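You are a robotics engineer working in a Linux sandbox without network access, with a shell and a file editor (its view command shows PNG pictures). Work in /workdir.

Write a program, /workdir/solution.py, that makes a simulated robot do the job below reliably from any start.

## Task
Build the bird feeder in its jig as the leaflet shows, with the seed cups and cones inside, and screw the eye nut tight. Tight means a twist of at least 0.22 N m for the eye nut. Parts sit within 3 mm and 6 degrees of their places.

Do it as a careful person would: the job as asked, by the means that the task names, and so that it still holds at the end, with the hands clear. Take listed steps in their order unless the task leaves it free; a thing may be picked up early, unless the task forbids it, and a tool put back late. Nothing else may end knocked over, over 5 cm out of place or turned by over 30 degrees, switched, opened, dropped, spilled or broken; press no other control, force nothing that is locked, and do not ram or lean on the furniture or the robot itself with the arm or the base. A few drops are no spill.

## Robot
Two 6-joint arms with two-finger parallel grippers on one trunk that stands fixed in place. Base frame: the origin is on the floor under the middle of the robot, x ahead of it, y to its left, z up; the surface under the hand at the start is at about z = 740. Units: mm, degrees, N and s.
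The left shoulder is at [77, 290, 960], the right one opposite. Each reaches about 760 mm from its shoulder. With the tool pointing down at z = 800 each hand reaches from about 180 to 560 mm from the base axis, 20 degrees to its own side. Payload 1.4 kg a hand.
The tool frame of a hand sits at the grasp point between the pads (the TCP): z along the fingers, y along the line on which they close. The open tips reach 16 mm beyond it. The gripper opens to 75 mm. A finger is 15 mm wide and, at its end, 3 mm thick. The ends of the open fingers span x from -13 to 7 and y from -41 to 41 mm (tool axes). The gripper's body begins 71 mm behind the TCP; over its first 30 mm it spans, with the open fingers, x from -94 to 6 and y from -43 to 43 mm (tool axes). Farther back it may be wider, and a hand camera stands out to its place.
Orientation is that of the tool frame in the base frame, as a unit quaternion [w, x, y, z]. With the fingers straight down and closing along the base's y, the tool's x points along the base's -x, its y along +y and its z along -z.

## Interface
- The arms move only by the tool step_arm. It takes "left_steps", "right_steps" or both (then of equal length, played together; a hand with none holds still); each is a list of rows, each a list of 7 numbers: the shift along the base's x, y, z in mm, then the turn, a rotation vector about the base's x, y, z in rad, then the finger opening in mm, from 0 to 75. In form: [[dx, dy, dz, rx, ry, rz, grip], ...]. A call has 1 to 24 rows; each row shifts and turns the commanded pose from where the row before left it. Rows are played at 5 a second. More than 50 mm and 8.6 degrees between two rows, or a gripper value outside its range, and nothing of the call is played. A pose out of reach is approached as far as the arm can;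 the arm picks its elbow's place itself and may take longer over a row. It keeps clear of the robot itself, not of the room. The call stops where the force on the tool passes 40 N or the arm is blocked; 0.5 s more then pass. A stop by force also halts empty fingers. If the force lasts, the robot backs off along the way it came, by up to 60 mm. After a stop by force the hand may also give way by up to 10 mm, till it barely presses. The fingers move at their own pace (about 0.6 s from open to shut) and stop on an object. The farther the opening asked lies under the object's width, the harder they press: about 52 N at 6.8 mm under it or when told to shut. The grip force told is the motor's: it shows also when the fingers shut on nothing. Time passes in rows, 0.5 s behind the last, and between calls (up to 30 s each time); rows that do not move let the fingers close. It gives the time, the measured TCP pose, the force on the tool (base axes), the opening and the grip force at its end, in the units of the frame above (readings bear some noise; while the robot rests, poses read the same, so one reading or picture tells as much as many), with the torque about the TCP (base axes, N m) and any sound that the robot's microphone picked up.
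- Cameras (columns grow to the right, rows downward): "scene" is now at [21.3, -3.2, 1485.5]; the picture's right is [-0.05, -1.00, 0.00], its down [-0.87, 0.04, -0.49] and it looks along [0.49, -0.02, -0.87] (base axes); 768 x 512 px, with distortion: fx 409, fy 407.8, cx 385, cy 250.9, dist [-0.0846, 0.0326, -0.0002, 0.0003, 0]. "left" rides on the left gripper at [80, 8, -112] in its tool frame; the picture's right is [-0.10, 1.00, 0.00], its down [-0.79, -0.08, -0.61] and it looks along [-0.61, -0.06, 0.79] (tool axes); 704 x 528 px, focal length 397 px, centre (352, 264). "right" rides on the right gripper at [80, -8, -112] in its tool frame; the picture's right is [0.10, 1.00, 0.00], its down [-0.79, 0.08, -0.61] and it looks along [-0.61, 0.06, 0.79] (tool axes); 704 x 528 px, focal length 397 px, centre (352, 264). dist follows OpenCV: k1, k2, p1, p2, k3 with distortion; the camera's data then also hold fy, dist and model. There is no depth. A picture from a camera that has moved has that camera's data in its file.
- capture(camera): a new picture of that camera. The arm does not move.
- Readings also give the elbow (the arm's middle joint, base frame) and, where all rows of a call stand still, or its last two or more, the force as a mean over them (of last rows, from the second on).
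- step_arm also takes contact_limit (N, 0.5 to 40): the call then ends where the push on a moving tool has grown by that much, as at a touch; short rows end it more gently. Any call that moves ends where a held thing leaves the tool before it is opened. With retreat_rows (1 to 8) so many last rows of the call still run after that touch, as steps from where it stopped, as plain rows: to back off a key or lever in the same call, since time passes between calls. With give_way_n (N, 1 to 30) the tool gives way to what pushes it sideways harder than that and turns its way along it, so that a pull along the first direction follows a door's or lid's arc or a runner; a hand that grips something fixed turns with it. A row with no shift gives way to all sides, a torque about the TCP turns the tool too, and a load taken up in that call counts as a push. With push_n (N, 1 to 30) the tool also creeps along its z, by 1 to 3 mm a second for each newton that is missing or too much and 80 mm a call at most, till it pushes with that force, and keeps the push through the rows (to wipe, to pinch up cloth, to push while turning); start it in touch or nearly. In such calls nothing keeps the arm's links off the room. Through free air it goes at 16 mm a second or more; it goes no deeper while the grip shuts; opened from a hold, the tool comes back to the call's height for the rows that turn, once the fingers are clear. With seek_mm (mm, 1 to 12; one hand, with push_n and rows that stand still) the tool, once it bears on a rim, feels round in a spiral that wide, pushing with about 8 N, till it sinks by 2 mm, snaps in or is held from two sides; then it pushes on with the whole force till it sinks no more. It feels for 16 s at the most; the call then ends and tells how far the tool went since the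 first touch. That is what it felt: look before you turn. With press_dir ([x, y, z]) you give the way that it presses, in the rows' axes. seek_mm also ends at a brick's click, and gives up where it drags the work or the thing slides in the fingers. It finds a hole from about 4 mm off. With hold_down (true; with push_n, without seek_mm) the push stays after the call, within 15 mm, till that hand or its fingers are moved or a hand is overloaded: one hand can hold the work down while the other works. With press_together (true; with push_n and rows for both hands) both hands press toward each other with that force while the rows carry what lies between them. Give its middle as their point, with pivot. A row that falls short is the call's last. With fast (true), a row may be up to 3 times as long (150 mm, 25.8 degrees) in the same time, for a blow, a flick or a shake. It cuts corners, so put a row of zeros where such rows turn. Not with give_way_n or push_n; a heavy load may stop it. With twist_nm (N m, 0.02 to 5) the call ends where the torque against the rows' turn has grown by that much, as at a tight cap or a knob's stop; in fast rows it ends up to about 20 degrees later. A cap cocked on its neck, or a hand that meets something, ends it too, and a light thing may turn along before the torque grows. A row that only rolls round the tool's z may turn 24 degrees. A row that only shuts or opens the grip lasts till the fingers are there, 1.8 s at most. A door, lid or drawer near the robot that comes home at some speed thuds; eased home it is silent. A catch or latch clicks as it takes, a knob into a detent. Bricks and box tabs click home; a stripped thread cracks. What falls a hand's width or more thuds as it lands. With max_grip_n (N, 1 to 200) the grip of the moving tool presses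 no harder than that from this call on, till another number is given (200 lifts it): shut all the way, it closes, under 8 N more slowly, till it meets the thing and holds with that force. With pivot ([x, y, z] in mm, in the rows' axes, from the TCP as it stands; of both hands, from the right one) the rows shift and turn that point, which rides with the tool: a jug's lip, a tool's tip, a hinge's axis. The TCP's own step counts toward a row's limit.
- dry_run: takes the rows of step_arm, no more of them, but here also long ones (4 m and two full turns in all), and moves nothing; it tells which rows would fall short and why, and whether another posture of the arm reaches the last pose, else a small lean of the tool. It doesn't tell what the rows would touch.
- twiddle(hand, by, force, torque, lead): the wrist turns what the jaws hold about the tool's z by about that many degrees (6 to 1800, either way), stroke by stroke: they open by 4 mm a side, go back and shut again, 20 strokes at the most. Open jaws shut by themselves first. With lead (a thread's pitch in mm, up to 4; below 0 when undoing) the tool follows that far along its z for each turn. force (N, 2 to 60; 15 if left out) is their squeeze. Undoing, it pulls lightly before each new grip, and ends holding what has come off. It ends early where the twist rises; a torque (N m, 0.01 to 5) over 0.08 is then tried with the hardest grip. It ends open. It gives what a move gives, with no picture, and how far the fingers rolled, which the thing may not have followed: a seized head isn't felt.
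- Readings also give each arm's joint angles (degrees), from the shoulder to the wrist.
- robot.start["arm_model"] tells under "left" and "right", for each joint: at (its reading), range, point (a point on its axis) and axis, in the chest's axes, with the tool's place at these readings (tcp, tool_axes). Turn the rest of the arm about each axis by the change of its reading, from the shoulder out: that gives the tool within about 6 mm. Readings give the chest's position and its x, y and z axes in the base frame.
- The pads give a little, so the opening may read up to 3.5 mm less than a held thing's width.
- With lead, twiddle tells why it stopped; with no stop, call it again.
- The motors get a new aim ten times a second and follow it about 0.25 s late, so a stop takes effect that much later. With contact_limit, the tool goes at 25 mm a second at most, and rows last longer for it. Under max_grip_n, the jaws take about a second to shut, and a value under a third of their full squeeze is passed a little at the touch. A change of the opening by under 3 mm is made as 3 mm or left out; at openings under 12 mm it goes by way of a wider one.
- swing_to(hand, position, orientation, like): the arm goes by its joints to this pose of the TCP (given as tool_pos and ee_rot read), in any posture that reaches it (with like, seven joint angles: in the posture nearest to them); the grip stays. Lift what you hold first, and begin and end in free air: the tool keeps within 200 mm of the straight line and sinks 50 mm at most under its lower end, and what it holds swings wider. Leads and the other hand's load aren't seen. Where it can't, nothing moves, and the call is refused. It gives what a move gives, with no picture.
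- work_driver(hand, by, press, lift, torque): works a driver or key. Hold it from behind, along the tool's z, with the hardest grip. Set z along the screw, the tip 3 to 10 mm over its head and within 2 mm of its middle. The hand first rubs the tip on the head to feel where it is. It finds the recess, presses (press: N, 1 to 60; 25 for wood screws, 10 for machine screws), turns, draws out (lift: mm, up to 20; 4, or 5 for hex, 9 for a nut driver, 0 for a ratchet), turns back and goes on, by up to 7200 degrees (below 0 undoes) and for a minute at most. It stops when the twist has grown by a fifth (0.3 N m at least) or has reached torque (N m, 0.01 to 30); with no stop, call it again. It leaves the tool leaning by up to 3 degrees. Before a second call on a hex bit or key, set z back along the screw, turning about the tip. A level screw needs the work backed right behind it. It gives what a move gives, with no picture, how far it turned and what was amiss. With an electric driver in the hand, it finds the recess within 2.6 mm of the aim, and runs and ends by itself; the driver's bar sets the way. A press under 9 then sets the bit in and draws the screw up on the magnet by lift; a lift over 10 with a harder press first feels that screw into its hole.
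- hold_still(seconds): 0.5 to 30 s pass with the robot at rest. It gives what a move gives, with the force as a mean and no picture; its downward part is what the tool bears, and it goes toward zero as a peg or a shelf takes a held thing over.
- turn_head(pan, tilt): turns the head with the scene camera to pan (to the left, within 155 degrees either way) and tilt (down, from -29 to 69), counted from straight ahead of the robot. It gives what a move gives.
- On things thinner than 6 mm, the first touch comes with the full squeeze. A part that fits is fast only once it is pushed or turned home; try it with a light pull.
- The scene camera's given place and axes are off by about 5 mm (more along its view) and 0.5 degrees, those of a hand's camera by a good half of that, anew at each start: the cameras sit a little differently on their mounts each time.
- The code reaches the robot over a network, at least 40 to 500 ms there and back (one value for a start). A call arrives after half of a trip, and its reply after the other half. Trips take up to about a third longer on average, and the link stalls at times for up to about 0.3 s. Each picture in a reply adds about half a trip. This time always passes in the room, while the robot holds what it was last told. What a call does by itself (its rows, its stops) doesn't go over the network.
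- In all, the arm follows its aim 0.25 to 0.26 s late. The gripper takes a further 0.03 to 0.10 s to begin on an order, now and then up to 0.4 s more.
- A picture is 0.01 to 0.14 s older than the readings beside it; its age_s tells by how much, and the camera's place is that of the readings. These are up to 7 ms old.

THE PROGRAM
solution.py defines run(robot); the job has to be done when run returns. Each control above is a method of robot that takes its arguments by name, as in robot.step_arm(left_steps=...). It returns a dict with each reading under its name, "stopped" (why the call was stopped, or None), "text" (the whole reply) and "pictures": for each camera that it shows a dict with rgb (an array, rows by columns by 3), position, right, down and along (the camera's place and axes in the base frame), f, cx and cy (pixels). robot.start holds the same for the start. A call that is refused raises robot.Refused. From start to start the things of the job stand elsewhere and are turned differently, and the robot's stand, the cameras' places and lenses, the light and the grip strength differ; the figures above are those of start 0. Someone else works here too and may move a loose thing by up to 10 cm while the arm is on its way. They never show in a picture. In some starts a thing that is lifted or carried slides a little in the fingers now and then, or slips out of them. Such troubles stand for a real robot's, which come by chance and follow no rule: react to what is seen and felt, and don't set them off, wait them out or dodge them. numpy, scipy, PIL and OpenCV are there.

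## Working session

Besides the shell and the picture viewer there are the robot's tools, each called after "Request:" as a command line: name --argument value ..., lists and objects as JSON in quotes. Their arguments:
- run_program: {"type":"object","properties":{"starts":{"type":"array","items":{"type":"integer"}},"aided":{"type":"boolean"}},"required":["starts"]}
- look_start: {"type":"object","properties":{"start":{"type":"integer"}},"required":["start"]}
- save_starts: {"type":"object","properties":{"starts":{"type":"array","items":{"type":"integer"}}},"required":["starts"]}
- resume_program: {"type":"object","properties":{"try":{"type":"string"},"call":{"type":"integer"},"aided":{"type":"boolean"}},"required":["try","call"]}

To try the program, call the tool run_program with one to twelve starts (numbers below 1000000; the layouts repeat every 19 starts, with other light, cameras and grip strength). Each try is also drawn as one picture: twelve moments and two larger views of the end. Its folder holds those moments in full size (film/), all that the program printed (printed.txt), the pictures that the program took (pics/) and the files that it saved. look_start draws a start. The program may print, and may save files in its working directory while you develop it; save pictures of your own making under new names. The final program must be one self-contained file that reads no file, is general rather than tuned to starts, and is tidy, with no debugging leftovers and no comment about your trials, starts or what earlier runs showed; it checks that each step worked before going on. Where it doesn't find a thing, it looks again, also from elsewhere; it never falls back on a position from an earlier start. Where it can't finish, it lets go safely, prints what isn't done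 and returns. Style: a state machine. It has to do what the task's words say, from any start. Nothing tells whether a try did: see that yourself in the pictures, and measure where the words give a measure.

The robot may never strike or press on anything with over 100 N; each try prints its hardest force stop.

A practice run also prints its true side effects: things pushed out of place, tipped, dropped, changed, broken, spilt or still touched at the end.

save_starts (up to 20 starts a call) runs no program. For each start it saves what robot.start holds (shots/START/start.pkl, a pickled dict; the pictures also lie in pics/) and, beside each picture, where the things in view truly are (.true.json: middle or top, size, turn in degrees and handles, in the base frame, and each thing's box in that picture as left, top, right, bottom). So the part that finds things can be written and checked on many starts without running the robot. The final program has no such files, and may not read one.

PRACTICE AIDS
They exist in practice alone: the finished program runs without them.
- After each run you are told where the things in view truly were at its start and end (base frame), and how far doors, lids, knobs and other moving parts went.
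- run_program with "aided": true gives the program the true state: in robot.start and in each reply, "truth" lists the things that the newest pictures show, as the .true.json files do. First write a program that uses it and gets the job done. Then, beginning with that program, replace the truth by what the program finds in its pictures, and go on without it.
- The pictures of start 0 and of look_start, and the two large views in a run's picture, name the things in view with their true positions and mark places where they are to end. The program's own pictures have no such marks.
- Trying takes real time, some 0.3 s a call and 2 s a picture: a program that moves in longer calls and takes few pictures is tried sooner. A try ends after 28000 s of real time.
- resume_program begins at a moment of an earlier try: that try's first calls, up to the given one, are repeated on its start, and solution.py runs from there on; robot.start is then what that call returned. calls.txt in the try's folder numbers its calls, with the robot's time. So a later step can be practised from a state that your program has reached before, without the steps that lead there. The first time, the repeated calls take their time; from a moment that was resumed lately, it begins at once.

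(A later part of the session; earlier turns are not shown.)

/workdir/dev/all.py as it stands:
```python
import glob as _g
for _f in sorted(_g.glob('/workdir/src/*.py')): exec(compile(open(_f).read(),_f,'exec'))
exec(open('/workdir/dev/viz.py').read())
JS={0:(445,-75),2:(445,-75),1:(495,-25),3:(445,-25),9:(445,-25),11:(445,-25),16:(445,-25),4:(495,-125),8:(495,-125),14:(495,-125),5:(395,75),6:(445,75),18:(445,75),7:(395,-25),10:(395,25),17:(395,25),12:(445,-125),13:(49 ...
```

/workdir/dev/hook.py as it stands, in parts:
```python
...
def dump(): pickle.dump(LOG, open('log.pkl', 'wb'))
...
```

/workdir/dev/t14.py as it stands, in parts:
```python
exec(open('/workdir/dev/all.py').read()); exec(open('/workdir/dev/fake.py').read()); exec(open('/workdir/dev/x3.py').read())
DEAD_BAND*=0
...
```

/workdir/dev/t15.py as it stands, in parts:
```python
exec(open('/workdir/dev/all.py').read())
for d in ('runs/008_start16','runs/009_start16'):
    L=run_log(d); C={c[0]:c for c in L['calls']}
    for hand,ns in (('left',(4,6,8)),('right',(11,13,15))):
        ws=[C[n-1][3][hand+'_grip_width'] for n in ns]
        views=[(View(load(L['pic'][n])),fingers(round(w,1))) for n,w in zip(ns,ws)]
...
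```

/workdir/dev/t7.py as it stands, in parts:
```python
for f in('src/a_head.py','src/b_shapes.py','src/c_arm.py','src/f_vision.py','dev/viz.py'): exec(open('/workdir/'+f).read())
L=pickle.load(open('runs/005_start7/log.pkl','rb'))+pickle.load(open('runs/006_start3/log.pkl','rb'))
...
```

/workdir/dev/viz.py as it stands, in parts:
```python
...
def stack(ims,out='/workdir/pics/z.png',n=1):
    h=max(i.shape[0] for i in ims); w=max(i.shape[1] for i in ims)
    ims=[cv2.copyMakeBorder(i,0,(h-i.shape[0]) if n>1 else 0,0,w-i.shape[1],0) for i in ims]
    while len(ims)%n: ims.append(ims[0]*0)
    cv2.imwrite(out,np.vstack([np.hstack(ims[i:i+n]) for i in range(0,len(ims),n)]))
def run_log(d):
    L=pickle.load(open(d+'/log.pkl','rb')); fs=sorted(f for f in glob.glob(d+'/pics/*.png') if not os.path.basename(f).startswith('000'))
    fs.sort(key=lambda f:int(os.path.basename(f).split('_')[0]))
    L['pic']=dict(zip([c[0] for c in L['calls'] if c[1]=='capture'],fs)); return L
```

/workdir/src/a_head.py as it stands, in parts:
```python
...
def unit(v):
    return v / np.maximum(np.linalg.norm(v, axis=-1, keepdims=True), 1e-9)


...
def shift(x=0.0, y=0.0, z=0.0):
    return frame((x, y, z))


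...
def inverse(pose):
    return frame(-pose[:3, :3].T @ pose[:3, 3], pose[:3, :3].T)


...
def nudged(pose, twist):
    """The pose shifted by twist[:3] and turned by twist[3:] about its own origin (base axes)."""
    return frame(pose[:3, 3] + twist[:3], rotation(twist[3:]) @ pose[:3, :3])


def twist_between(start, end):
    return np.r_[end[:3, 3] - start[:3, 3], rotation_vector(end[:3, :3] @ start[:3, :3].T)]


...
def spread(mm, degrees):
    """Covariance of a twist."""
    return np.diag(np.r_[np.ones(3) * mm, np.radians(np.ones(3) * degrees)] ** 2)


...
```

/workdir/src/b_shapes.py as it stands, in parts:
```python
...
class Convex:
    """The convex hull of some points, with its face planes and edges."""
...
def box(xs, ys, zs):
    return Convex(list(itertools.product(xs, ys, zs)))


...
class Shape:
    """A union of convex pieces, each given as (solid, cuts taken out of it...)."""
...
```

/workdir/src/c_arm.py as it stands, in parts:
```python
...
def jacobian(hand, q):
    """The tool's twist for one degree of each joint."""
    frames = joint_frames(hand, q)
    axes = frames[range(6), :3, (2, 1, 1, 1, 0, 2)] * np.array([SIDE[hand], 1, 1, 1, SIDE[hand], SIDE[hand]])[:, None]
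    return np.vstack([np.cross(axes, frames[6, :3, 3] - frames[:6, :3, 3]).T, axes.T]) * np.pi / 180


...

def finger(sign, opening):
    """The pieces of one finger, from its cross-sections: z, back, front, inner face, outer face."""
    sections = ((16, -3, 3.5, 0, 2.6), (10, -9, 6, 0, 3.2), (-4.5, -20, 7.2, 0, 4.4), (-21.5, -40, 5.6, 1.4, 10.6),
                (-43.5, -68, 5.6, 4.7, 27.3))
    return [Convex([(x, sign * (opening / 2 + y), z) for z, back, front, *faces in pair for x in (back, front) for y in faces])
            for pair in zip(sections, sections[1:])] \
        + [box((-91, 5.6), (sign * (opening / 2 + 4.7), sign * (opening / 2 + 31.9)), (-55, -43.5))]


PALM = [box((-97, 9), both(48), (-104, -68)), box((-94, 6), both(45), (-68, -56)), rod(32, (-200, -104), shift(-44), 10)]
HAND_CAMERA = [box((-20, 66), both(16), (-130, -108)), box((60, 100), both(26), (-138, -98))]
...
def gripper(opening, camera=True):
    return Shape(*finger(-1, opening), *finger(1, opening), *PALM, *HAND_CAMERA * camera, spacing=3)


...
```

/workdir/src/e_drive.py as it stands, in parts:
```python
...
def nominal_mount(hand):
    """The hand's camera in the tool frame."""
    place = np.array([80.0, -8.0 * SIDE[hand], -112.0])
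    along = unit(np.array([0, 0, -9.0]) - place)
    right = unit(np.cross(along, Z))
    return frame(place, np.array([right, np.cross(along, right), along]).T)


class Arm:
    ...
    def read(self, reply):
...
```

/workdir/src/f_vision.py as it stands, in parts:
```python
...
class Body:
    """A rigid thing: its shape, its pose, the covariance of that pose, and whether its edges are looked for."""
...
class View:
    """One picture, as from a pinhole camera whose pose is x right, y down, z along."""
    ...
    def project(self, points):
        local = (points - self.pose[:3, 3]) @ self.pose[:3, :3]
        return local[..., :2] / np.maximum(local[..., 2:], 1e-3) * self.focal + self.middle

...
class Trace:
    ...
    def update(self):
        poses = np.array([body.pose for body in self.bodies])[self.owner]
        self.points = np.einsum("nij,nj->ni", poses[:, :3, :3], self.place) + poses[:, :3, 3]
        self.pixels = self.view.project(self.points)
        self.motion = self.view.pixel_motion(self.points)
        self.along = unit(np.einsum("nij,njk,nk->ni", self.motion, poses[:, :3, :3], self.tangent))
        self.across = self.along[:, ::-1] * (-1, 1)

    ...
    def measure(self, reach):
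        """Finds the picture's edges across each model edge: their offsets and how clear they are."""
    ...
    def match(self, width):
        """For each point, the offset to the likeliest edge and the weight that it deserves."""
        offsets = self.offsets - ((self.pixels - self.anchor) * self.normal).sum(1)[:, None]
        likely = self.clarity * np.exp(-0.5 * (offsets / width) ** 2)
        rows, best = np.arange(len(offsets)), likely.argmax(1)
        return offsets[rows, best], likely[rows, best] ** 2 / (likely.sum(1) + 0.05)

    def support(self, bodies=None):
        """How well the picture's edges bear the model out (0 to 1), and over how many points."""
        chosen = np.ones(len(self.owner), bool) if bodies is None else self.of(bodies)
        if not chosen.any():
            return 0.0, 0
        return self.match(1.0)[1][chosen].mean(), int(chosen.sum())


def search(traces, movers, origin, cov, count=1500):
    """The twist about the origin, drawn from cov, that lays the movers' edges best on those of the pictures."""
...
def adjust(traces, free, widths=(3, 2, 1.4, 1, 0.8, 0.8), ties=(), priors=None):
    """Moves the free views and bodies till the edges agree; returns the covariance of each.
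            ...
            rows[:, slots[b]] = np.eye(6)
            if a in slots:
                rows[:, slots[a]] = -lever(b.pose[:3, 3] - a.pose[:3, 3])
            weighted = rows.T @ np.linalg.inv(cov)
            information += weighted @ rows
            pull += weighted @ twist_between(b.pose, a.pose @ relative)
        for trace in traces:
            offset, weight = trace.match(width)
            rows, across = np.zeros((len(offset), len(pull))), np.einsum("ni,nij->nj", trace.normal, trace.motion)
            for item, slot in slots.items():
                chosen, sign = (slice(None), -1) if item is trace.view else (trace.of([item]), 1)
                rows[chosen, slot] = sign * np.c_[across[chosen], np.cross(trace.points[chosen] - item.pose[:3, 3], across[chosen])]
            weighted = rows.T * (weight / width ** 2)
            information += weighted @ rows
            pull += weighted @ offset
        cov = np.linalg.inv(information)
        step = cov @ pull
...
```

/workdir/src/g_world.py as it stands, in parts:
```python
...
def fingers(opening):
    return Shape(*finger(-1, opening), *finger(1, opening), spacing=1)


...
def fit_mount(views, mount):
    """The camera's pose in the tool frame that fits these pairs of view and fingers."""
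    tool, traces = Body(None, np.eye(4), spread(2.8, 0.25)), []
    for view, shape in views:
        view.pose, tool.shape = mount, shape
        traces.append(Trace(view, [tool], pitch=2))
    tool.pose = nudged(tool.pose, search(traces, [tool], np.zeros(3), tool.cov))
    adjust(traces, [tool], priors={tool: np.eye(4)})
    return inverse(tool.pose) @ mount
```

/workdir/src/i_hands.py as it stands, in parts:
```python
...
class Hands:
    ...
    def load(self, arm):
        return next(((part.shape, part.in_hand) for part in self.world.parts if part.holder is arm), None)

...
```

Request:
run_program --starts '[29,30,31,32,33,34,35,36,37]'

```text
start 29: the program ran to its end; ended at 43 s after 27 calls; force stops 0; side effects: none; picture: runs/013_start29/film.png
truly, at the start (base frame, mm): feeder gable middle [435.0, -125.0, 811.0], turned 0.0 degrees; feeder gable middle [435.0, -175.0, 811.0], turned 0.0 degrees; side rail middle [435.0, -230.0, 771.0], turned 0.0 degrees; side rail middle [435.0, -280.0, 771.0], turned 0.0 degrees; ridge beam middle [435.0, -333.0, 770.0], turned 0.0 degrees; roof slat middle [435.0, 167.0, 759.0], turned 0.0 degrees; roof slat middle [435.0, 227.0, 759.0], turned 0.0 degrees; roof slat middle [435.0, 287.0, 759.0], turned 0.0 degrees; roof slat middle [435.0, 347.0, 759.0], turned 0.0 degrees; ridge board middle [435.0, 407.0, 764.0], turned 0.0 degrees; perch middle [267.0, 167.0, 761.0], turned -90.0 degrees; perch middle [267.0, 209.0, 761.0], turned -90.0 degrees; perch middle [267.0, 251.0, 761.0], turned -90.0 degrees; perch middle [267.0, 293.0, 761.0], turned -90.0 degrees; seed cup middle [366.0, 522.0, 760.0], turned -141.0 degrees; seeded cone middle [262.0, -195.0, 775.0], turned 139.0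 degrees
truly, at the end (base frame, mm): feeder gable middle [435.0, -125.0, 811.0], turned 0.0 degrees; feeder gable middle [435.0, -175.0, 811.0], turned 0.0 degrees; side rail middle [435.0, -230.0, 771.0], turned 0.0 degrees; side rail middle [435.0, -280.0, 771.0], turned 0.0 degrees; ridge beam middle [435.0, -333.0, 770.0], turned 0.0 degrees; roof slat middle [435.0, 167.0, 759.0], turned 0.0 degrees; roof slat middle [435.0, 227.0, 759.0], turned 0.0 degrees; roof slat middle [435.0, 287.0, 759.0], turned 0.0 degrees; roof slat middle [435.0, 347.0, 759.0], turned 0.0 degrees; ridge board middle [435.0, 407.0, 764.0], turned 0.0 degrees; perch middle [267.0, 167.0, 761.0], turned -90.0 degrees; perch middle [267.0, 209.0, 761.0], turned -90.0 degrees; perch middle [267.0, 251.0, 761.0], turned -90.0 degrees; perch middle [267.0, 293.0, 761.0], turned -90.0 degrees; seed cup middle [366.0, 522.0, 760.0], turned -141.0 degrees; seeded cone middle [262.0, -195.0, 775.0], turned 139.0 degrees
True [410.28  32.24 778.  ]
left mount [ 1.13 -1.77 -1.05  0.19 -0.28  0.  ]
right mount [-0.58  3.23 -0.55 -0.23  0.16  0.16]
   look l#19 d17.9/3.08 s0.80(1476) 0.3s
   look l#21 d2.0/0.23 s0.84(1106) 0.2s
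   look r#24 d18.9/2.31 s0.79(1110) 0.2s
   look r#26 d1.4/0.64 s0.77(1350) 0.1s

start 30: the program ran to its end; ended at 34 s after 27 calls; force stops 0; side effects: none; picture: runs/013_start30/film.png
truly, at the start (base frame, mm): feeder gable middle [485.0, -175.0, 811.0], turned 0.0 degrees; feeder gable middle [485.0, -225.0, 811.0], turned 0.0 degrees; side rail middle [485.0, -280.0, 771.0], turned 0.0 degrees; side rail middle [485.0, -330.0, 771.0], turned 0.0 degrees; ridge beam middle [485.0, -383.0, 770.0], turned 0.0 degrees; roof slat middle [485.0, 117.0, 759.0], turned 0.0 degrees; roof slat middle [485.0, 177.0, 759.0], turned 0.0 degrees; roof slat middle [485.0, 237.0, 759.0], turned 0.0 degrees; roof slat middle [485.0, 297.0, 759.0], turned 0.0 degrees; ridge board middle [339.0, 420.0, 751.0], turned 22.0 degrees; perch middle [317.0, 117.0, 761.0], turned -90.0 degrees; perch middle [317.0, 159.0, 761.0], turned -90.0 degrees; perch middle [317.0, 201.0, 761.0], turned -90.0 degrees; perch middle [317.0, 243.0, 761.0], turned -90.0 degrees; seed cup middle [491.0, 455.0, 760.0], turned 120.0 degrees; seeded cone middle [374.0, -239.0, 775.0], turned 58.0 degrees
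truly, at the end (base frame, mm): feeder gable middle [485.0, -175.0, 811.0], turned 0.0 degrees; feeder gable middle [485.0, -225.0, 811.0], turned 0.0 degrees; side rail middle [485.0, -280.0, 771.0], turned 0.0 degrees; side rail middle [485.0, -330.0, 771.0], turned 0.0 degrees; ridge beam middle [485.0, -383.0, 770.0], turned 0.0 degrees; roof slat middle [485.0, 117.0, 759.0], turned 0.0 degrees; roof slat middle [485.0, 177.0, 759.0], turned 0.0 degrees; roof slat middle [485.0, 237.0, 759.0], turned 0.0 degrees; roof slat middle [485.0, 297.0, 759.0], turned 0.0 degrees; ridge board middle [339.0, 420.0, 751.0], turned 22.0 degrees; perch middle [317.0, 117.0, 761.0], turned -90.0 degrees; perch middle [317.0, 159.0, 761.0], turned -90.0 degrees; perch middle [317.0, 201.0, 761.0], turned -90.0 degrees; perch middle [317.0, 243.0, 761.0], turned -90.0 degrees; seed cup middle [491.0, 455.0, 760.0], turned 120.0 degrees; seeded cone middle [374.0, -239.0, 775.0], turned 58.0 degrees
True [441.99 -28.03 778.  ]
left mount [ 3.56 -2.33  1.16  0.05  0.01 -0.29]
right mount [ 1.79  0.28 -1.89 -0.27 -0.22  0.01]
   look l#19 d5.2/4.89 s0.77(1540) 0.3s
   look l#21 d1.9/0.25 s0.85(1183) 0.1s
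   look r#24 d11.6/4.13 s0.80(1474) 0.2s
   look r#26 d1.5/0.20 s0.79(1338) 0.1s

start 31: the program ran to its end; ended at 30 s after 26 calls; force stops 0; side effects: none; picture: runs/013_start31/film.png
truly, at the start (base frame, mm): feeder gable middle [485.0, -275.0, 811.0], turned 0.0 degrees; feeder gable middle [485.0, -325.0, 811.0], turned 0.0 degrees; side rail middle [485.0, -380.0, 771.0], turned 0.0 degrees; side rail middle [485.0, -430.0, 771.0], turned 0.0 degrees; ridge beam middle [485.0, -483.0, 770.0], turned 0.0 degrees; roof slat middle [485.0, 17.0, 759.0], turned 0.0 degrees; roof slat middle [485.0, 77.0, 759.0], turned 0.0 degrees; roof slat middle [485.0, 137.0, 759.0], turned 0.0 degrees; roof slat middle [485.0, 197.0, 759.0], turned 0.0 degrees; ridge board middle [405.0, 333.0, 753.0], turned -118.0 degrees; perch middle [318.0, 17.0, 761.0], turned -90.0 degrees; perch middle [318.0, 59.0, 761.0], turned -90.0 degrees; perch middle [318.0, 101.0, 761.0], turned -90.0 degrees; perch middle [318.0, 143.0, 761.0], turned -90.0 degrees; seed cup middle [304.0, 346.0, 760.0], turned -27.0 degrees; seeded cone middle [232.0, -83.0, 767.0], turned -71.0 degrees
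truly, at the end (base frame, mm): feeder gable middle [485.0, -275.0, 811.0], turned 0.0 degrees; feeder gable middle [485.0, -325.0, 811.0], turned 0.0 degrees; side rail middle [485.0, -380.0, 771.0], turned 0.0 degrees; side rail middle [485.0, -430.0, 771.0], turned 0.0 degrees; ridge beam middle [485.0, -483.0, 770.0], turned 0.0 degrees; roof slat middle [485.0, 17.0, 759.0], turned 0.0 degrees; roof slat middle [485.0, 77.0, 759.0], turned 0.0 degrees; roof slat middle [485.0, 137.0, 759.0], turned 0.0 degrees; roof slat middle [485.0, 197.0, 759.0], turned 0.0 degrees; ridge board middle [405.0, 333.0, 753.0], turned -118.0 degrees; perch middle [318.0, 17.0, 761.0], turned -90.0 degrees; perch middle [318.0, 59.0, 761.0], turned -90.0 degrees; perch middle [318.0, 101.0, 761.0], turned -90.0 degrees; perch middle [318.0, 143.0, 761.0], turned -90.0 degrees; seed cup middle [304.0, 346.0, 760.0], turned -27.0 degrees; seeded cone middle [232.0, -83.0, 767.0], turned -71.0 degrees
True [ 453.53 -120.99  778.  ]
left mount [-2.03 -1.29 -3.57  0.16  0.1  -0.08]
right mount [-0.07  2.08 -1.8  -0.42 -0.05 -0.1 ]
   look l#19 d5.9/5.15 s0.83(1588) 0.3s
   look l#21 d1.5/0.30 s0.86(1146) 0.2s
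   look r#23 d6.6/1.52 s0.78(1355) 0.2s
   look r#25 d1.3/0.12 s0.79(1343) 0.1s

start 32: the program ran to its end; ended at 32 s after 27 calls; force stops 0; side effects: none; picture: runs/013_start32/film.png
truly, at the start (base frame, mm): feeder gable middle [535.0, -125.0, 811.0], turned 0.0 degrees; feeder gable middle [535.0, -175.0, 811.0], turned 0.0 degrees; side rail middle [535.0, -230.0, 771.0], turned 0.0 degrees; side rail middle [535.0, -280.0, 771.0], turned 0.0 degrees; ridge beam middle [554.0, -356.0, 766.0], turned 155.0 degrees; roof slat middle [535.0, 167.0, 759.0], turned 0.0 degrees; roof slat middle [535.0, 227.0, 759.0], turned 0.0 degrees; roof slat middle [535.0, 287.0, 759.0], turned 0.0 degrees; roof slat middle [535.0, 347.0, 759.0], turned 0.0 degrees; ridge board middle [535.0, 407.0, 764.0], turned 0.0 degrees; perch middle [367.0, 167.0, 761.0], turned -90.0 degrees; perch middle [367.0, 209.0, 761.0], turned -90.0 degrees; perch middle [367.0, 251.0, 761.0], turned -90.0 degrees; perch middle [367.0, 293.0, 761.0], turned -90.0 degrees; seed cup middle [365.0, 501.0, 760.0], turned -35.0 degrees; seeded cone middle [348.0, -108.0, 775.0], turned 118.0 degrees
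truly, at the end (base frame, mm): feeder gable middle [535.0, -125.0, 811.0], turned 0.0 degrees; feeder gable middle [535.0, -175.0, 811.0], turned 0.0 degrees; side rail middle [535.0, -230.0, 771.0], turned 0.0 degrees; side rail middle [535.0, -280.0, 771.0], turned 0.0 degrees; ridge beam middle [554.0, -356.0, 766.0], turned 155.0 degrees; roof slat middle [535.0, 167.0, 759.0], turned 0.0 degrees; roof slat middle [535.0, 227.0, 759.0], turned 0.0 degrees; roof slat middle [535.0, 287.0, 759.0], turned 0.0 degrees; roof slat middle [535.0, 347.0, 759.0], turned 0.0 degrees; ridge board middle [535.0, 407.0, 764.0], turned 0.0 degrees; perch middle [367.0, 167.0, 761.0], turned -90.0 degrees; perch middle [367.0, 209.0, 761.0], turned -90.0 degrees; perch middle [367.0, 251.0, 761.0], turned -90.0 degrees; perch middle [367.0, 293.0, 761.0], turned -90.0 degrees; seed cup middle [365.0, 501.0, 760.0], turned -35.0 degrees; seeded cone middle [348.0, -108.0, 775.0], turned 118.0 degrees
True [496.23  24.63 778.  ]
left mount [ 3.13  1.18 -1.55 -0.06  0.15 -0.18]
right mount [ 1.25  0.27 -1.72 -0.14  0.02  0.2 ]
   look l#19 d6.0/1.63 s0.83(1587) 0.2s
   look l#21 d0.4/0.14 s0.84(1128) 0.1s
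   look r#24 d7.4/4.11 s0.81(1410) 0.2s
   look r#26 d0.9/0.47 s0.77(1306) 0.1s

start 33: the program ran to its end; ended at 30 s after 26 calls; force stops 0; side effects: none; picture: runs/013_start33/film.png
truly, at the start (base frame, mm): feeder gable middle [535.0, -275.0, 811.0], turned 0.0 degrees; feeder gable middle [535.0, -325.0, 811.0], turned 0.0 degrees; side rail middle [535.0, -380.0, 771.0], turned 0.0 degrees; side rail middle [535.0, -430.0, 771.0], turned 0.0 degrees; ridge beam middle [574.0, -534.0, 760.0], turned 43.0 degrees; roof slat middle [535.0, 17.0, 759.0], turned 0.0 degrees; roof slat middle [535.0, 77.0, 759.0], turned 0.0 degrees; roof slat middle [535.0, 137.0, 759.0], turned 0.0 degrees; roof slat middle [535.0, 197.0, 759.0], turned 0.0 degrees; ridge board middle [307.0, 243.0, 751.0], turned 90.0 degrees; perch middle [368.0, 17.0, 761.0], turned -90.0 degrees; perch middle [368.0, 59.0, 761.0], turned -90.0 degrees; perch middle [368.0, 101.0, 761.0], turned -90.0 degrees; perch middle [368.0, 143.0, 761.0], turned -90.0 degrees; seed cup middle [424.0, 335.0, 760.0], turned -57.0 degrees; seeded cone middle [354.0, -111.0, 775.0], turned 39.0 degrees
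truly, at the end (base frame, mm): feeder gable middle [535.0, -275.0, 811.0], turned 0.0 degrees; feeder gable middle [535.0, -325.0, 811.0], turned 0.0 degrees; side rail middle [535.0, -380.0, 771.0], turned 0.0 degrees; side rail middle [535.0, -430.0, 771.0], turned 0.0 degrees; ridge beam middle [574.0, -534.0, 760.0], turned 43.0 degrees; roof slat middle [535.0, 17.0, 759.0], turned 0.0 degrees; roof slat middle [535.0, 77.0, 759.0], turned 0.0 degrees; roof slat middle [535.0, 137.0, 759.0], turned 0.0 degrees; roof slat middle [535.0, 197.0, 759.0], turned 0.0 degrees; ridge board middle [307.0, 243.0, 751.0], turned 90.0 degrees; perch middle [368.0, 17.0, 761.0], turned -90.0 degrees; perch middle [368.0, 59.0, 761.0], turned -90.0 degrees; perch middle [368.0, 101.0, 761.0], turned -90.0 degrees; perch middle [368.0, 143.0, 761.0], turned -90.0 degrees; seed cup middle [424.0, 335.0, 760.0], turned -57.0 degrees; seeded cone middle [354.0, -111.0, 775.0], turned 39.0 degrees
True [ 491.34 -120.78  778.  ]
left mount [-5.45 -0.36  3.19  0.    0.17 -0.39]
right mount [-1.3  -0.39  4.47 -0.15  0.    0.13]
   look l#19 d11.9/3.16 s0.79(1571) 0.2s
   look l#21 d0.6/0.34 s0.87(1140) 0.2s
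   look r#23 d11.7/3.81 s0.79(1365) 0.2s
   look r#25 d0.5/0.08 s0.79(1320) 0.1s

start 34: the program ran to its end; ended at 33 s after 27 calls; force stops 0; side effects: none; picture: runs/013_start34/film.png
truly, at the start (base frame, mm): feeder gable middle [535.0, -225.0, 811.0], turned 0.0 degrees; feeder gable middle [535.0, -275.0, 811.0], turned 0.0 degrees; side rail middle [535.0, -330.0, 771.0], turned 0.0 degrees; side rail middle [535.0, -380.0, 771.0], turned 0.0 degrees; ridge beam middle [535.0, -433.0, 770.0], turned 0.0 degrees; roof slat middle [535.0, 67.0, 759.0], turned 0.0 degrees; roof slat middle [535.0, 127.0, 759.0], turned 0.0 degrees; roof slat middle [535.0, 187.0, 759.0], turned 0.0 degrees; roof slat middle [535.0, 247.0, 759.0], turned 0.0 degrees; ridge board middle [535.0, 307.0, 764.0], turned 0.0 degrees; perch middle [367.0, 67.0, 761.0], turned -90.0 degrees; perch middle [367.0, 109.0, 761.0], turned -90.0 degrees; perch middle [368.0, 151.0, 761.0], turned -90.0 degrees; perch middle [368.0, 193.0, 761.0], turned -90.0 degrees; seed cup middle [369.0, 364.0, 755.0], turned 1.0 degrees; seeded cone middle [605.0, 7.0, 775.0], turned 7.0 degrees
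truly, at the end (base frame, mm): feeder gable middle [535.0, -225.0, 811.0], turned 0.0 degrees; feeder gable middle [535.0, -275.0, 811.0], turned 0.0 degrees; side rail middle [535.0, -330.0, 771.0], turned 0.0 degrees; side rail middle [535.0, -380.0, 771.0], turned 0.0 degrees; ridge beam middle [535.0, -433.0, 770.0], turned 0.0 degrees; roof slat middle [535.0, 67.0, 759.0], turned 0.0 degrees; roof slat middle [535.0, 127.0, 759.0], turned 0.0 degrees; roof slat middle [535.0, 187.0, 759.0], turned 0.0 degrees; roof slat middle [535.0, 247.0, 759.0], turned 0.0 degrees; ridge board middle [535.0, 307.0, 764.0], turned 0.0 degrees; perch middle [367.0, 67.0, 761.0], turned -90.0 degrees; perch middle [367.0, 109.0, 761.0], turned -90.0 degrees; perch middle [368.0, 151.0, 761.0], turned -90.0 degrees; perch middle [368.0, 193.0, 761.0], turned -90.0 degrees; seed cup middle [369.0, 364.0, 755.0], turned 1.0 degrees; seeded cone middle [605.0, 7.0, 775.0], turned 7.0 degrees
True [490.5  -74.08 778.  ]
left mount [-0.47  0.63 -4.1   0.28  0.12 -0.23]
right mount [-1.29  0.33  1.69 -0.06 -0.34 -0.03]
   look l#19 d5.7/0.62 s0.82(1561) 0.2s
   look l#21 d1.6/0.26 s0.83(1138) 0.1s
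   look r#24 d5.0/1.91 s0.78(1453) 0.2s
   look r#26 d1.8/0.34 s0.78(1307) 0.1s

start 35: the program ran to its end; ended at 38 s after 27 calls; force stops 0; side effects: none; picture: runs/013_start35/film.png
truly, at the start (base frame, mm): feeder gable middle [485.0, -175.0, 811.0], turned 0.0 degrees; feeder gable middle [485.0, -225.0, 811.0], turned 0.0 degrees; side rail middle [485.0, -280.0, 771.0], turned 0.0 degrees; side rail middle [485.0, -330.0, 771.0], turned 0.0 degrees; ridge beam middle [485.0, -383.0, 770.0], turned 0.0 degrees; roof slat middle [485.0, 117.0, 759.0], turned 0.0 degrees; roof slat middle [485.0, 177.0, 759.0], turned 0.0 degrees; roof slat middle [485.0, 237.0, 759.0], turned 0.0 degrees; roof slat middle [485.0, 297.0, 759.0], turned 0.0 degrees; ridge board middle [485.0, 357.0, 764.0], turned 0.0 degrees; perch middle [317.0, 117.0, 761.0], turned -90.0 degrees; perch middle [317.0, 159.0, 761.0], turned -90.0 degrees; perch middle [317.0, 201.0, 761.0], turned -90.0 degrees; perch middle [317.0, 243.0, 761.0], turned -90.0 degrees; seed cup middle [434.0, 432.0, 760.0], turned 160.0 degrees; seeded cone middle [331.0, -160.0, 775.0], turned -150.0 degrees
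truly, at the end (base frame, mm): feeder gable middle [485.0, -175.0, 811.0], turned 0.0 degrees; feeder gable middle [485.0, -225.0, 811.0], turned 0.0 degrees; side rail middle [485.0, -280.0, 771.0], turned 0.0 degrees; side rail middle [485.0, -330.0, 771.0], turned 0.0 degrees; ridge beam middle [485.0, -383.0, 770.0], turned 0.0 degrees; roof slat middle [485.0, 117.0, 759.0], turned 0.0 degrees; roof slat middle [485.0, 177.0, 759.0], turned 0.0 degrees; roof slat middle [485.0, 237.0, 759.0], turned 0.0 degrees; roof slat middle [485.0, 297.0, 759.0], turned 0.0 degrees; ridge board middle [485.0, 357.0, 764.0], turned 0.0 degrees; perch middle [317.0, 117.0, 761.0], turned -90.0 degrees; perch middle [317.0, 159.0, 761.0], turned -90.0 degrees; perch middle [317.0, 201.0, 761.0], turned -90.0 degrees; perch middle [317.0, 243.0, 761.0], turned -90.0 degrees; seed cup middle [434.0, 432.0, 760.0], turned 160.0 degrees; seeded cone middle [331.0, -160.0, 775.0], turned -150.0 degrees
True [457.63 -29.62 778.  ]
left mount [-0.29 -3.21  1.57  0.05 -0.02 -0.39]
right mount [-1.93  0.75 -0.41 -0.19  0.02  0.16]
   look l#19 d19.2/3.84 s0.77(1326) 0.2s
   look l#21 d0.7/0.44 s0.82(1146) 0.2s
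   look r#24 d14.4/3.56 s0.74(1080) 0.2s
   look r#26 d2.2/0.28 s0.75(1325) 0.1s

start 36: the program ran to its end; ended at 34 s after 26 calls; force stops 0; side effects: none; picture: runs/013_start36/film.png
truly, at the start (base frame, mm): feeder gable middle [435.0, -125.0, 811.0], turned 0.0 degrees; feeder gable middle [435.0, -175.0, 811.0], turned 0.0 degrees; side rail middle [435.0, -230.0, 771.0], turned 0.0 degrees; side rail middle [435.0, -280.0, 771.0], turned 0.0 degrees; ridge beam middle [435.0, -333.0, 770.0], turned 0.0 degrees; roof slat middle [435.0, 167.0, 759.0], turned 0.0 degrees; roof slat middle [435.0, 227.0, 759.0], turned 0.0 degrees; roof slat middle [435.0, 287.0, 759.0], turned 0.0 degrees; roof slat middle [435.0, 347.0, 759.0], turned 0.0 degrees; ridge board middle [496.0, 475.0, 752.0], turned -149.0 degrees; perch middle [267.0, 167.0, 761.0], turned -90.0 degrees; perch middle [267.0, 209.0, 761.0], turned -90.0 degrees; perch middle [267.0, 251.0, 761.0], turned -90.0 degrees; perch middle [267.0, 293.0, 761.0], turned -90.0 degrees; seed cup middle [319.0, 508.0, 760.0], turned -148.0 degrees; seeded cone middle [258.0, -26.0, 775.0], turned -174.0 degrees
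truly, at the end (base frame, mm): feeder gable middle [435.0, -125.0, 811.0], turned 0.0 degrees; feeder gable middle [435.0, -175.0, 811.0], turned 0.0 degrees; side rail middle [435.0, -230.0, 771.0], turned 0.0 degrees; side rail middle [435.0, -280.0, 771.0], turned 0.0 degrees; ridge beam middle [435.0, -333.0, 770.0], turned 0.0 degrees; roof slat middle [435.0, 167.0, 759.0], turned 0.0 degrees; roof slat middle [435.0, 227.0, 759.0], turned 0.0 degrees; roof slat middle [435.0, 287.0, 759.0], turned 0.0 degrees; roof slat middle [435.0, 347.0, 759.0], turned 0.0 degrees; ridge board middle [496.0, 475.0, 752.0], turned -149.0 degrees; perch middle [267.0, 167.0, 761.0], turned -90.0 degrees; perch middle [267.0, 209.0, 761.0], turned -90.0 degrees; perch middle [267.0, 251.0, 761.0], turned -90.0 degrees; perch middle [267.0, 293.0, 761.0], turned -90.0 degrees; seed cup middle [319.0, 508.0, 760.0], turned -148.0 degrees; seeded cone middle [258.0, -26.0, 775.0], turned -174.0 degrees
True [408.24  28.52 778.  ]
left mount [ 3.04 -0.51 -1.13  0.13 -0.51 -0.08]
right mount [-6.39 -1.62  3.96 -0.38 -0.24  0.07]
   look l#19 d10.7/5.58 s0.80(1312) 0.2s
   look l#21 d1.8/0.35 s0.86(1077) 0.2s
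   look r#23 d12.2/0.77 s0.74(1115) 0.2s
   look r#25 d1.3/0.20 s0.74(1305) 0.1s

start 37: the program ran to its end; ended at 32 s after 27 calls; force stops 0; side effects: none; picture: runs/013_start37/film.png
truly, at the start (base frame, mm): feeder gable middle [485.0, -75.0, 811.0], turned 0.0 degrees; feeder gable middle [485.0, -125.0, 811.0], turned 0.0 degrees; side rail middle [485.0, -180.0, 771.0], turned 0.0 degrees; side rail middle [485.0, -230.0, 771.0], turned 0.0 degrees; ridge beam middle [485.0, -283.0, 770.0], turned 0.0 degrees; roof slat middle [485.0, 217.0, 759.0], turned 0.0 degrees; roof slat middle [485.0, 277.0, 759.0], turned 0.0 degrees; roof slat middle [485.0, 337.0, 759.0], turned 0.0 degrees; roof slat middle [485.0, 397.0, 759.0], turned 0.0 degrees; ridge board middle [478.0, 527.0, 751.0], turned -25.0 degrees; perch middle [318.0, 217.0, 761.0], turned -90.0 degrees; perch middle [318.0, 259.0, 761.0], turned -90.0 degrees; perch middle [318.0, 301.0, 761.0], turned -90.0 degrees; perch middle [318.0, 343.0, 761.0], turned -90.0 degrees; seed cup middle [277.0, 554.0, 760.0], turned 15.0 degrees; seeded cone middle [297.0, 9.0, 775.0], turned 146.0 degrees
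truly, at the end (base frame, mm): feeder gable middle [485.0, -75.0, 811.0], turned 0.0 degrees; feeder gable middle [485.0, -125.0, 811.0], turned 0.0 degrees; side rail middle [485.0, -180.0, 771.0], turned 0.0 degrees; side rail middle [485.0, -230.0, 771.0], turned 0.0 degrees; ridge beam middle [485.0, -283.0, 770.0], turned 0.0 degrees; roof slat middle [485.0, 217.0, 759.0], turned 0.0 degrees; roof slat middle [485.0, 277.0, 759.0], turned 0.0 degrees; roof slat middle [485.0, 337.0, 759.0], turned 0.0 degrees; roof slat middle [485.0, 397.0, 759.0], turned 0.0 degrees; ridge board middle [478.0, 527.0, 751.0], turned -25.0 degrees; perch middle [318.0, 217.0, 761.0], turned -90.0 degrees; perch middle [318.0, 259.0, 761.0], turned -90.0 degrees; perch middle [318.0, 301.0, 761.0], turned -90.0 degrees; perch middle [318.0, 343.0, 761.0], turned -90.0 degrees; seed cup middle [277.0, 554.0, 760.0], turned 15.0 degrees; seeded cone middle [297.0, 9.0, 775.0], turned 146.0 degrees
True [448.64  82.36 778.  ]
left mount [ 0.06  2.39 -0.46  0.17  0.05  0.04]
right mount [ 1.52 -2.19 -0.86 -0.18 -0.03  0.02]
   look l#19 d7.0/2.40 s0.76(1584) 0.2s
   look l#21 d0.7/0.15 s0.85(1127) 0.1s
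   look r#24 d19.9/6.62 s0.75(888) 0.2s
   look r#26 d3.4/0.26 s0.77(1346) 0.1s
```

```bash
cd /workdir; mkdir -p survey; for d in runs/01[123]_start*; do n=${d##*start}; ln -sfn ../$d survey/$n; done; ls survey
```

```text
19
20
21
22
23
24
25
26
27
28
29
30
31
32
33
34
35
36
37
```

```bash
cd /workdir && cat > dev/t16.py <<'E'
exec(open('/workdir/dev/all.py').read())
sets=[]
for d in sorted(glob.glob('survey/*'))[::2]+['runs/009_start16']:
    L=run_log(d); C={c[0]:c for c in L['calls']}; caps=[c for c in L['calls'] if c[1]=='capture' and c[2]['camera']!='scene'][:6]
    for hand,cs in (('left',caps[:3]),('right',caps[3:])):
        vs=[(View(load(L['pic'][c[0]])),C[c[0]-1][3][hand+'_grip_width']) for c in cs]
        m=fit_mount([(v,fingers(round(w,1))) for v,w in vs],nominal_mount(hand))
        for v,w in vs: v._maps={}
        sets.append([hand,vs,m,d])
# sections: z, back, front, inner, outer
P=np.array([(16.5,-3,3.5,0,2.6),(13,-6,5.5,0,3),(8,-10.5,6.2,0,3.3),(-4.5,-20,7.2,0,4.4),(-13,-30,6.4,.7,7.5),(-21.5,-40,5.6,1.4,10.6),(-32,-54,5.6,3,19),(-43.5,-68,5.6,4.7,27.3)],float)
P0=P.copy()
def edges(P,w):
    pts=[];tan=[];W=[]
    for s in (-1,1):
        for (xi,yi) in ((2,4),(2,3),(1,3)):
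            for k in range(len(P)-1):
                n=max(int((P0[k,0]-P0[k+1,0])*1.2),3)
                for t in (np.arange(n)+.5)/n:
                    r=P[k]*(1-t)+P[k+1]*t; pts.append((r[xi],s*(w/2+r[yi]),r[0])); d=P[k+1]-P[k]; tan.append((d[xi],s*d[yi],d[0])); W.append(1 if (xi,yi)!=(2,3) else .3)
        for t in (.25,.5,.75):
            pts.append((P[0,2],s*(w/2+P[0,3]*t+P[0,4]*(1-t)),P[0,0])); tan.append((0,1,0)); W.append(3)
    return np.array(pts),unit(np.array(tan,float)),np.array(W)
class T(Trace):
    def __init__(s,v,b,pts,tan): s.view=v; s.bodies=[b]; s.place=pts; s.tangent=tan; s.owner=np.zeros(len(pts),int); s.update()
for width in (2.5,2,1.4,1.2,1,1,.8,.8):
    N=P.size; H=np.eye(N)/1.5**2*3; g=H@(P0-P).ravel(); sup=[]; back=[]
    for S in sets:
        hand,vs,m,_=S; A=[];Cc=[];O=[];Wt=[]
        for v,w in vs:
            v.pose=m; pts,tan,W=edges(P,w); t=T(v,Body(None,np.eye(4)),pts,tan); t.measure(int(2.5*width)+1); off,wt=t.match(width); sup.append(t.match(1)[1].mean())
            key=round(w,1)
            if key not in globals().setdefault('DC%s'%width,{}): globals()['DC%s'%width][key]=np.stack([edges(P+e.reshape(P.shape),w)[0]-pts for e in np.eye(N)],-1)
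            mm=np.einsum('ni,nij->nj',t.across,t.motion); A.append(np.einsum('nj,njk->nk',mm,globals()['DC%s'%width][key]))
            Cc.append(-np.einsum('ni,nij->nj',t.across,t.jacobian(m[:3,3]))); O.append(off); Wt.append(wt*W/width**2*.2)
        A=np.vstack(A);Cc=np.vstack(Cc);O=np.concatenate(O);Wt=np.concatenate(Wt)
        pr=np.linalg.inv(spread(2.5,.25)); Hc=(Cc.T*Wt)@Cc+pr; gc=(Cc.T*Wt)@O+pr@twist_between(m,nominal_mount(hand)); Hx=(Cc.T*Wt)@A
        H+=(A.T*Wt)@A-Hx.T@np.linalg.solve(Hc,Hx); g+=(A.T*Wt)@O-Hx.T@np.linalg.solve(Hc,gc); back.append((Hc,gc,Hx))
    st=np.linalg.solve(H,g); P+=st.reshape(P.shape)
    for S,(Hc,gc,Hx) in zip(sets,back): S[2]=nudged(S[2],np.linalg.solve(Hc,gc-Hx@st))
    print(width,np.mean(sup),abs(st).max())
print(P); M=np.array([twist_between(nominal_mount(S[0]),S[2])*[1,1,1,57,57,57] for S in sets]); print(M.mean(0),M.std(0)); print(M[-2:])
pickle.dump(P,open('dev/finger.pkl','wb'))
ims=[]
for hand,vs,m,_ in sets[-4:]:
    v,w=vs[2]; v.pose=m; pts,_,_=edges(P,w); c=v.project(np.array([0,0,0.])).astype(int); x0,y0=c[0]-70,c[1]-50
    im=cv2.resize(v.rgb[y0:y0+110,x0:x0+140,::-1],None,fx=5,fy=5,interpolation=cv2.INTER_CUBIC); im=((im.clip(0,255)/255)**.6*255).astype(np.uint8)
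    for p in v.project(pts): cv2.circle(im,tuple(((p-(x0,y0)+.5)*5-.5).round().astype(int)),1,(255,255,0),-1)
    ims.append(im)
stack(ims,n=2)
E
time python3 dev/t16.py
```

```text
2.5 0.5412921616563388 1.3722698979734995
2 0.644647430325785 0.8806730209701853
1.4 0.6640473432267673 0.6712889785443262
1.2 0.669737333576623 0.5248202654720161
1 0.6713915175869322 0.4272232575154488
1 0.6724423492279052 0.35802560199083977
0.8 0.6728850082296967 0.3814446742047133
0.8 0.6728599455509556 0.2841872330341989
[[ 16.14  -2.68   5.07   0.11   2.62]
 [ 14.11  -6.05   5.57  -0.02   2.98]
 [  8.67 -11.5    5.59   0.02   3.97]
 [ -2.07 -20.93   5.67   0.22   5.84]
 [-11.86 -29.98   5.76   0.93   7.61]
 [-26.03 -42.21   5.81   1.67  13.45]
 [-34.49 -52.92   7.15   2.94  18.97]
 [-44.21 -66.65   5.94   4.6   28.57]]
[ 0.16 -0.19  1.04 -0.06  0.03 -0.1 ] [2.59 1.89 3.1  0.12 0.09 0.19]
[[ 1.68 -0.84 -0.14  0.03  0.05 -0.29]
 [ 7.67  2.5  -3.26 -0.14 -0.   -0.21]]
real	0m13.772s
user	0m24.345s
sys	0m1.213s
```

View /workdir/pics/z.png

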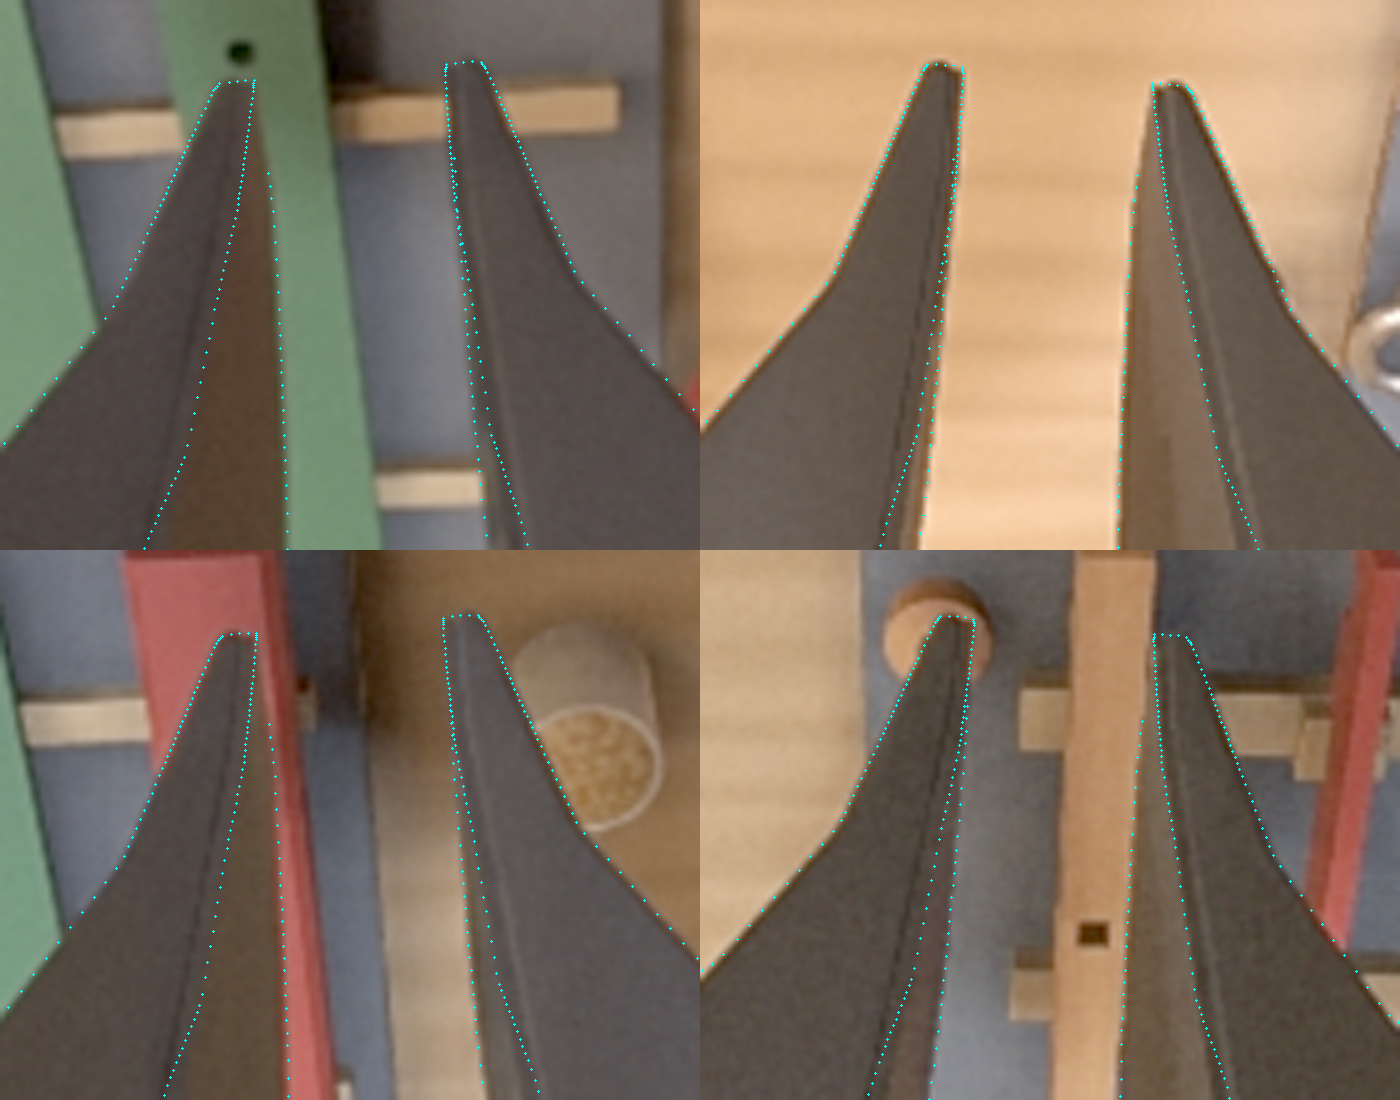

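```bash
cd /workdir && python3 - <<'E'
p='src/c_arm.py'; s=open(p).read()
a=s.index('def finger('); b=s.index('PALM = ')
s=s[:a]+'''FINGER = ((16.1, -2.7, 5.1, 0.1, 2.6), (14.1, -6.0, 5.6, 0, 3.0), (-2.1, -20.9, 5.7, 0.2, 5.8), (-11.9, -30.0, 5.8, 0.9, 7.6),
          (-26.0, -42.2, 5.8, 1.7, 13.4), (-34.5, -52.9, 5.9, 2.8, 19.5), (-44.2, -66.6, 5.9, 4.6, 28.6))


def finger(sign, opening):
    """The pieces of one finger, from its cross-sections: z, back, front, inner face, outer face."""
    return [Convex([(x, sign * (opening / 2 + y), z) for z, back, front, *faces in pair for x in (back, front) for y in faces])
            for pair in zip(FINGER, FINGER[1:])]


'''+s[b:]
s=s.replace('''    return Shape(*finger(-1, opening), *finger(1, opening), *PALM, *HAND_CAMERA * camera, spacing=3)''','''    ends = [box(xs, sign * (opening / 2 + np.array(ys)), zs) for sign in (-1, 1)
            for xs, ys, zs in (((-9.5, 6), (0, 3), (4, 16)), ((-91, 6), (4.6, 30), (-56, -44)))]
    return Shape(*finger(-1, opening), *finger(1, opening), *ends, *PALM, *HAND_CAMERA * camera, spacing=3)''')
open(p,'w').write(s)
p='src/g_world.py'; s=open(p).read()
s=s.replace("return Shape(*finger(-1, opening), *finger(1, opening), spacing=1)","return Shape(*finger(-1, opening), *finger(1, opening), spacing=0.7)")
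s=s.replace('''    tool.pose = nudged(tool.pose, search(traces, [tool], np.zeros(3), tool.cov))
    adjust(traces, [tool], priors={tool: np.eye(4)})
    return inverse(tool.pose) @ mount''','''    fits = []
    for start in [search(traces, [tool], np.zeros(3), spread(3.5, 0.1)) for _ in range(4)]:
        tool.pose = nudged(np.eye(4), start)
        for widths in ((3, 2, 1.4, 1), (1.4, 1, 1, 0.8, 0.8)):
            adjust(traces, [tool], widths, priors={tool: np.eye(4)})
        fits.append((sum(trace.support()[0] for trace in traces), tool.pose))
    return inverse(max(fits, key=lambda fit: fit[0])[1]) @ mount''')
s=s.replace("spread(2.8, 0.25)","spread(2.8, 0.2)")
open(p,'w').write(s)
E
cat > dev/t15.py <<'E'
exec(open('/workdir/dev/all.py').read())
M=[]
for d in sorted(glob.glob('survey/*'))+['runs/009_start16']:
    L=run_log(d); C={c[0]:c for c in L['calls']}; caps=[c for c in L['calls'] if c[1]=='capture' and c[2]['camera']!='scene'][:6]
    for hand,cs in (('left',caps[:3]),('right',caps[3:])):
        vs=[(View(load(L['pic'][c[0]])),fingers(round(C[c[0]-1][3][hand+'_grip_width'],1))) for c in cs]; t=time.time()
        ms=[fit_mount(vs,nominal_mount(hand)) for k in range(2)]
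        T=np.array([twist_between(nominal_mount(hand),m)*[1,1,1,57,57,57] for m in ms]); M.append(T[0])
        tip=[(inverse(m)@shift(0,0,10))[:3,3] for m in ms]
        if np.linalg.norm(tip[0]-tip[1])>.3 or '009' in d: print(d,hand,T,time.time()-t)
print(np.mean(M,0),np.std(M,0))
E
python3 dev/t15.py
```

```text
survey/21 left [[ 1.15  2.17  0.79 -0.05  0.04 -0.33]
 [ 2.29  1.95  1.15 -0.09 -0.54 -0.42]] 0.879492998123169
survey/22 left [[-5.37 -2.55  8.43 -0.    0.46 -0.21]
 [-3.75 -2.77  8.34 -0.01 -0.4  -0.35]] 0.8111927509307861
runs/009_start16 left [[ 2.84 -0.66  0.17  0.12 -0.55 -0.29]
 [ 2.86 -0.67  0.2   0.11 -0.56 -0.29]] 0.6907548904418945
runs/009_start16 right [[ 5.7   2.21 -2.39 -0.16  0.8  -0.39]
 [ 5.71  2.25 -2.38 -0.16  0.8  -0.37]] 0.6921334266662598
[-0.48  0.13  1.69 -0.04  0.14 -0.09] [2.68 1.87 2.85 0.16 0.47 0.19]
```

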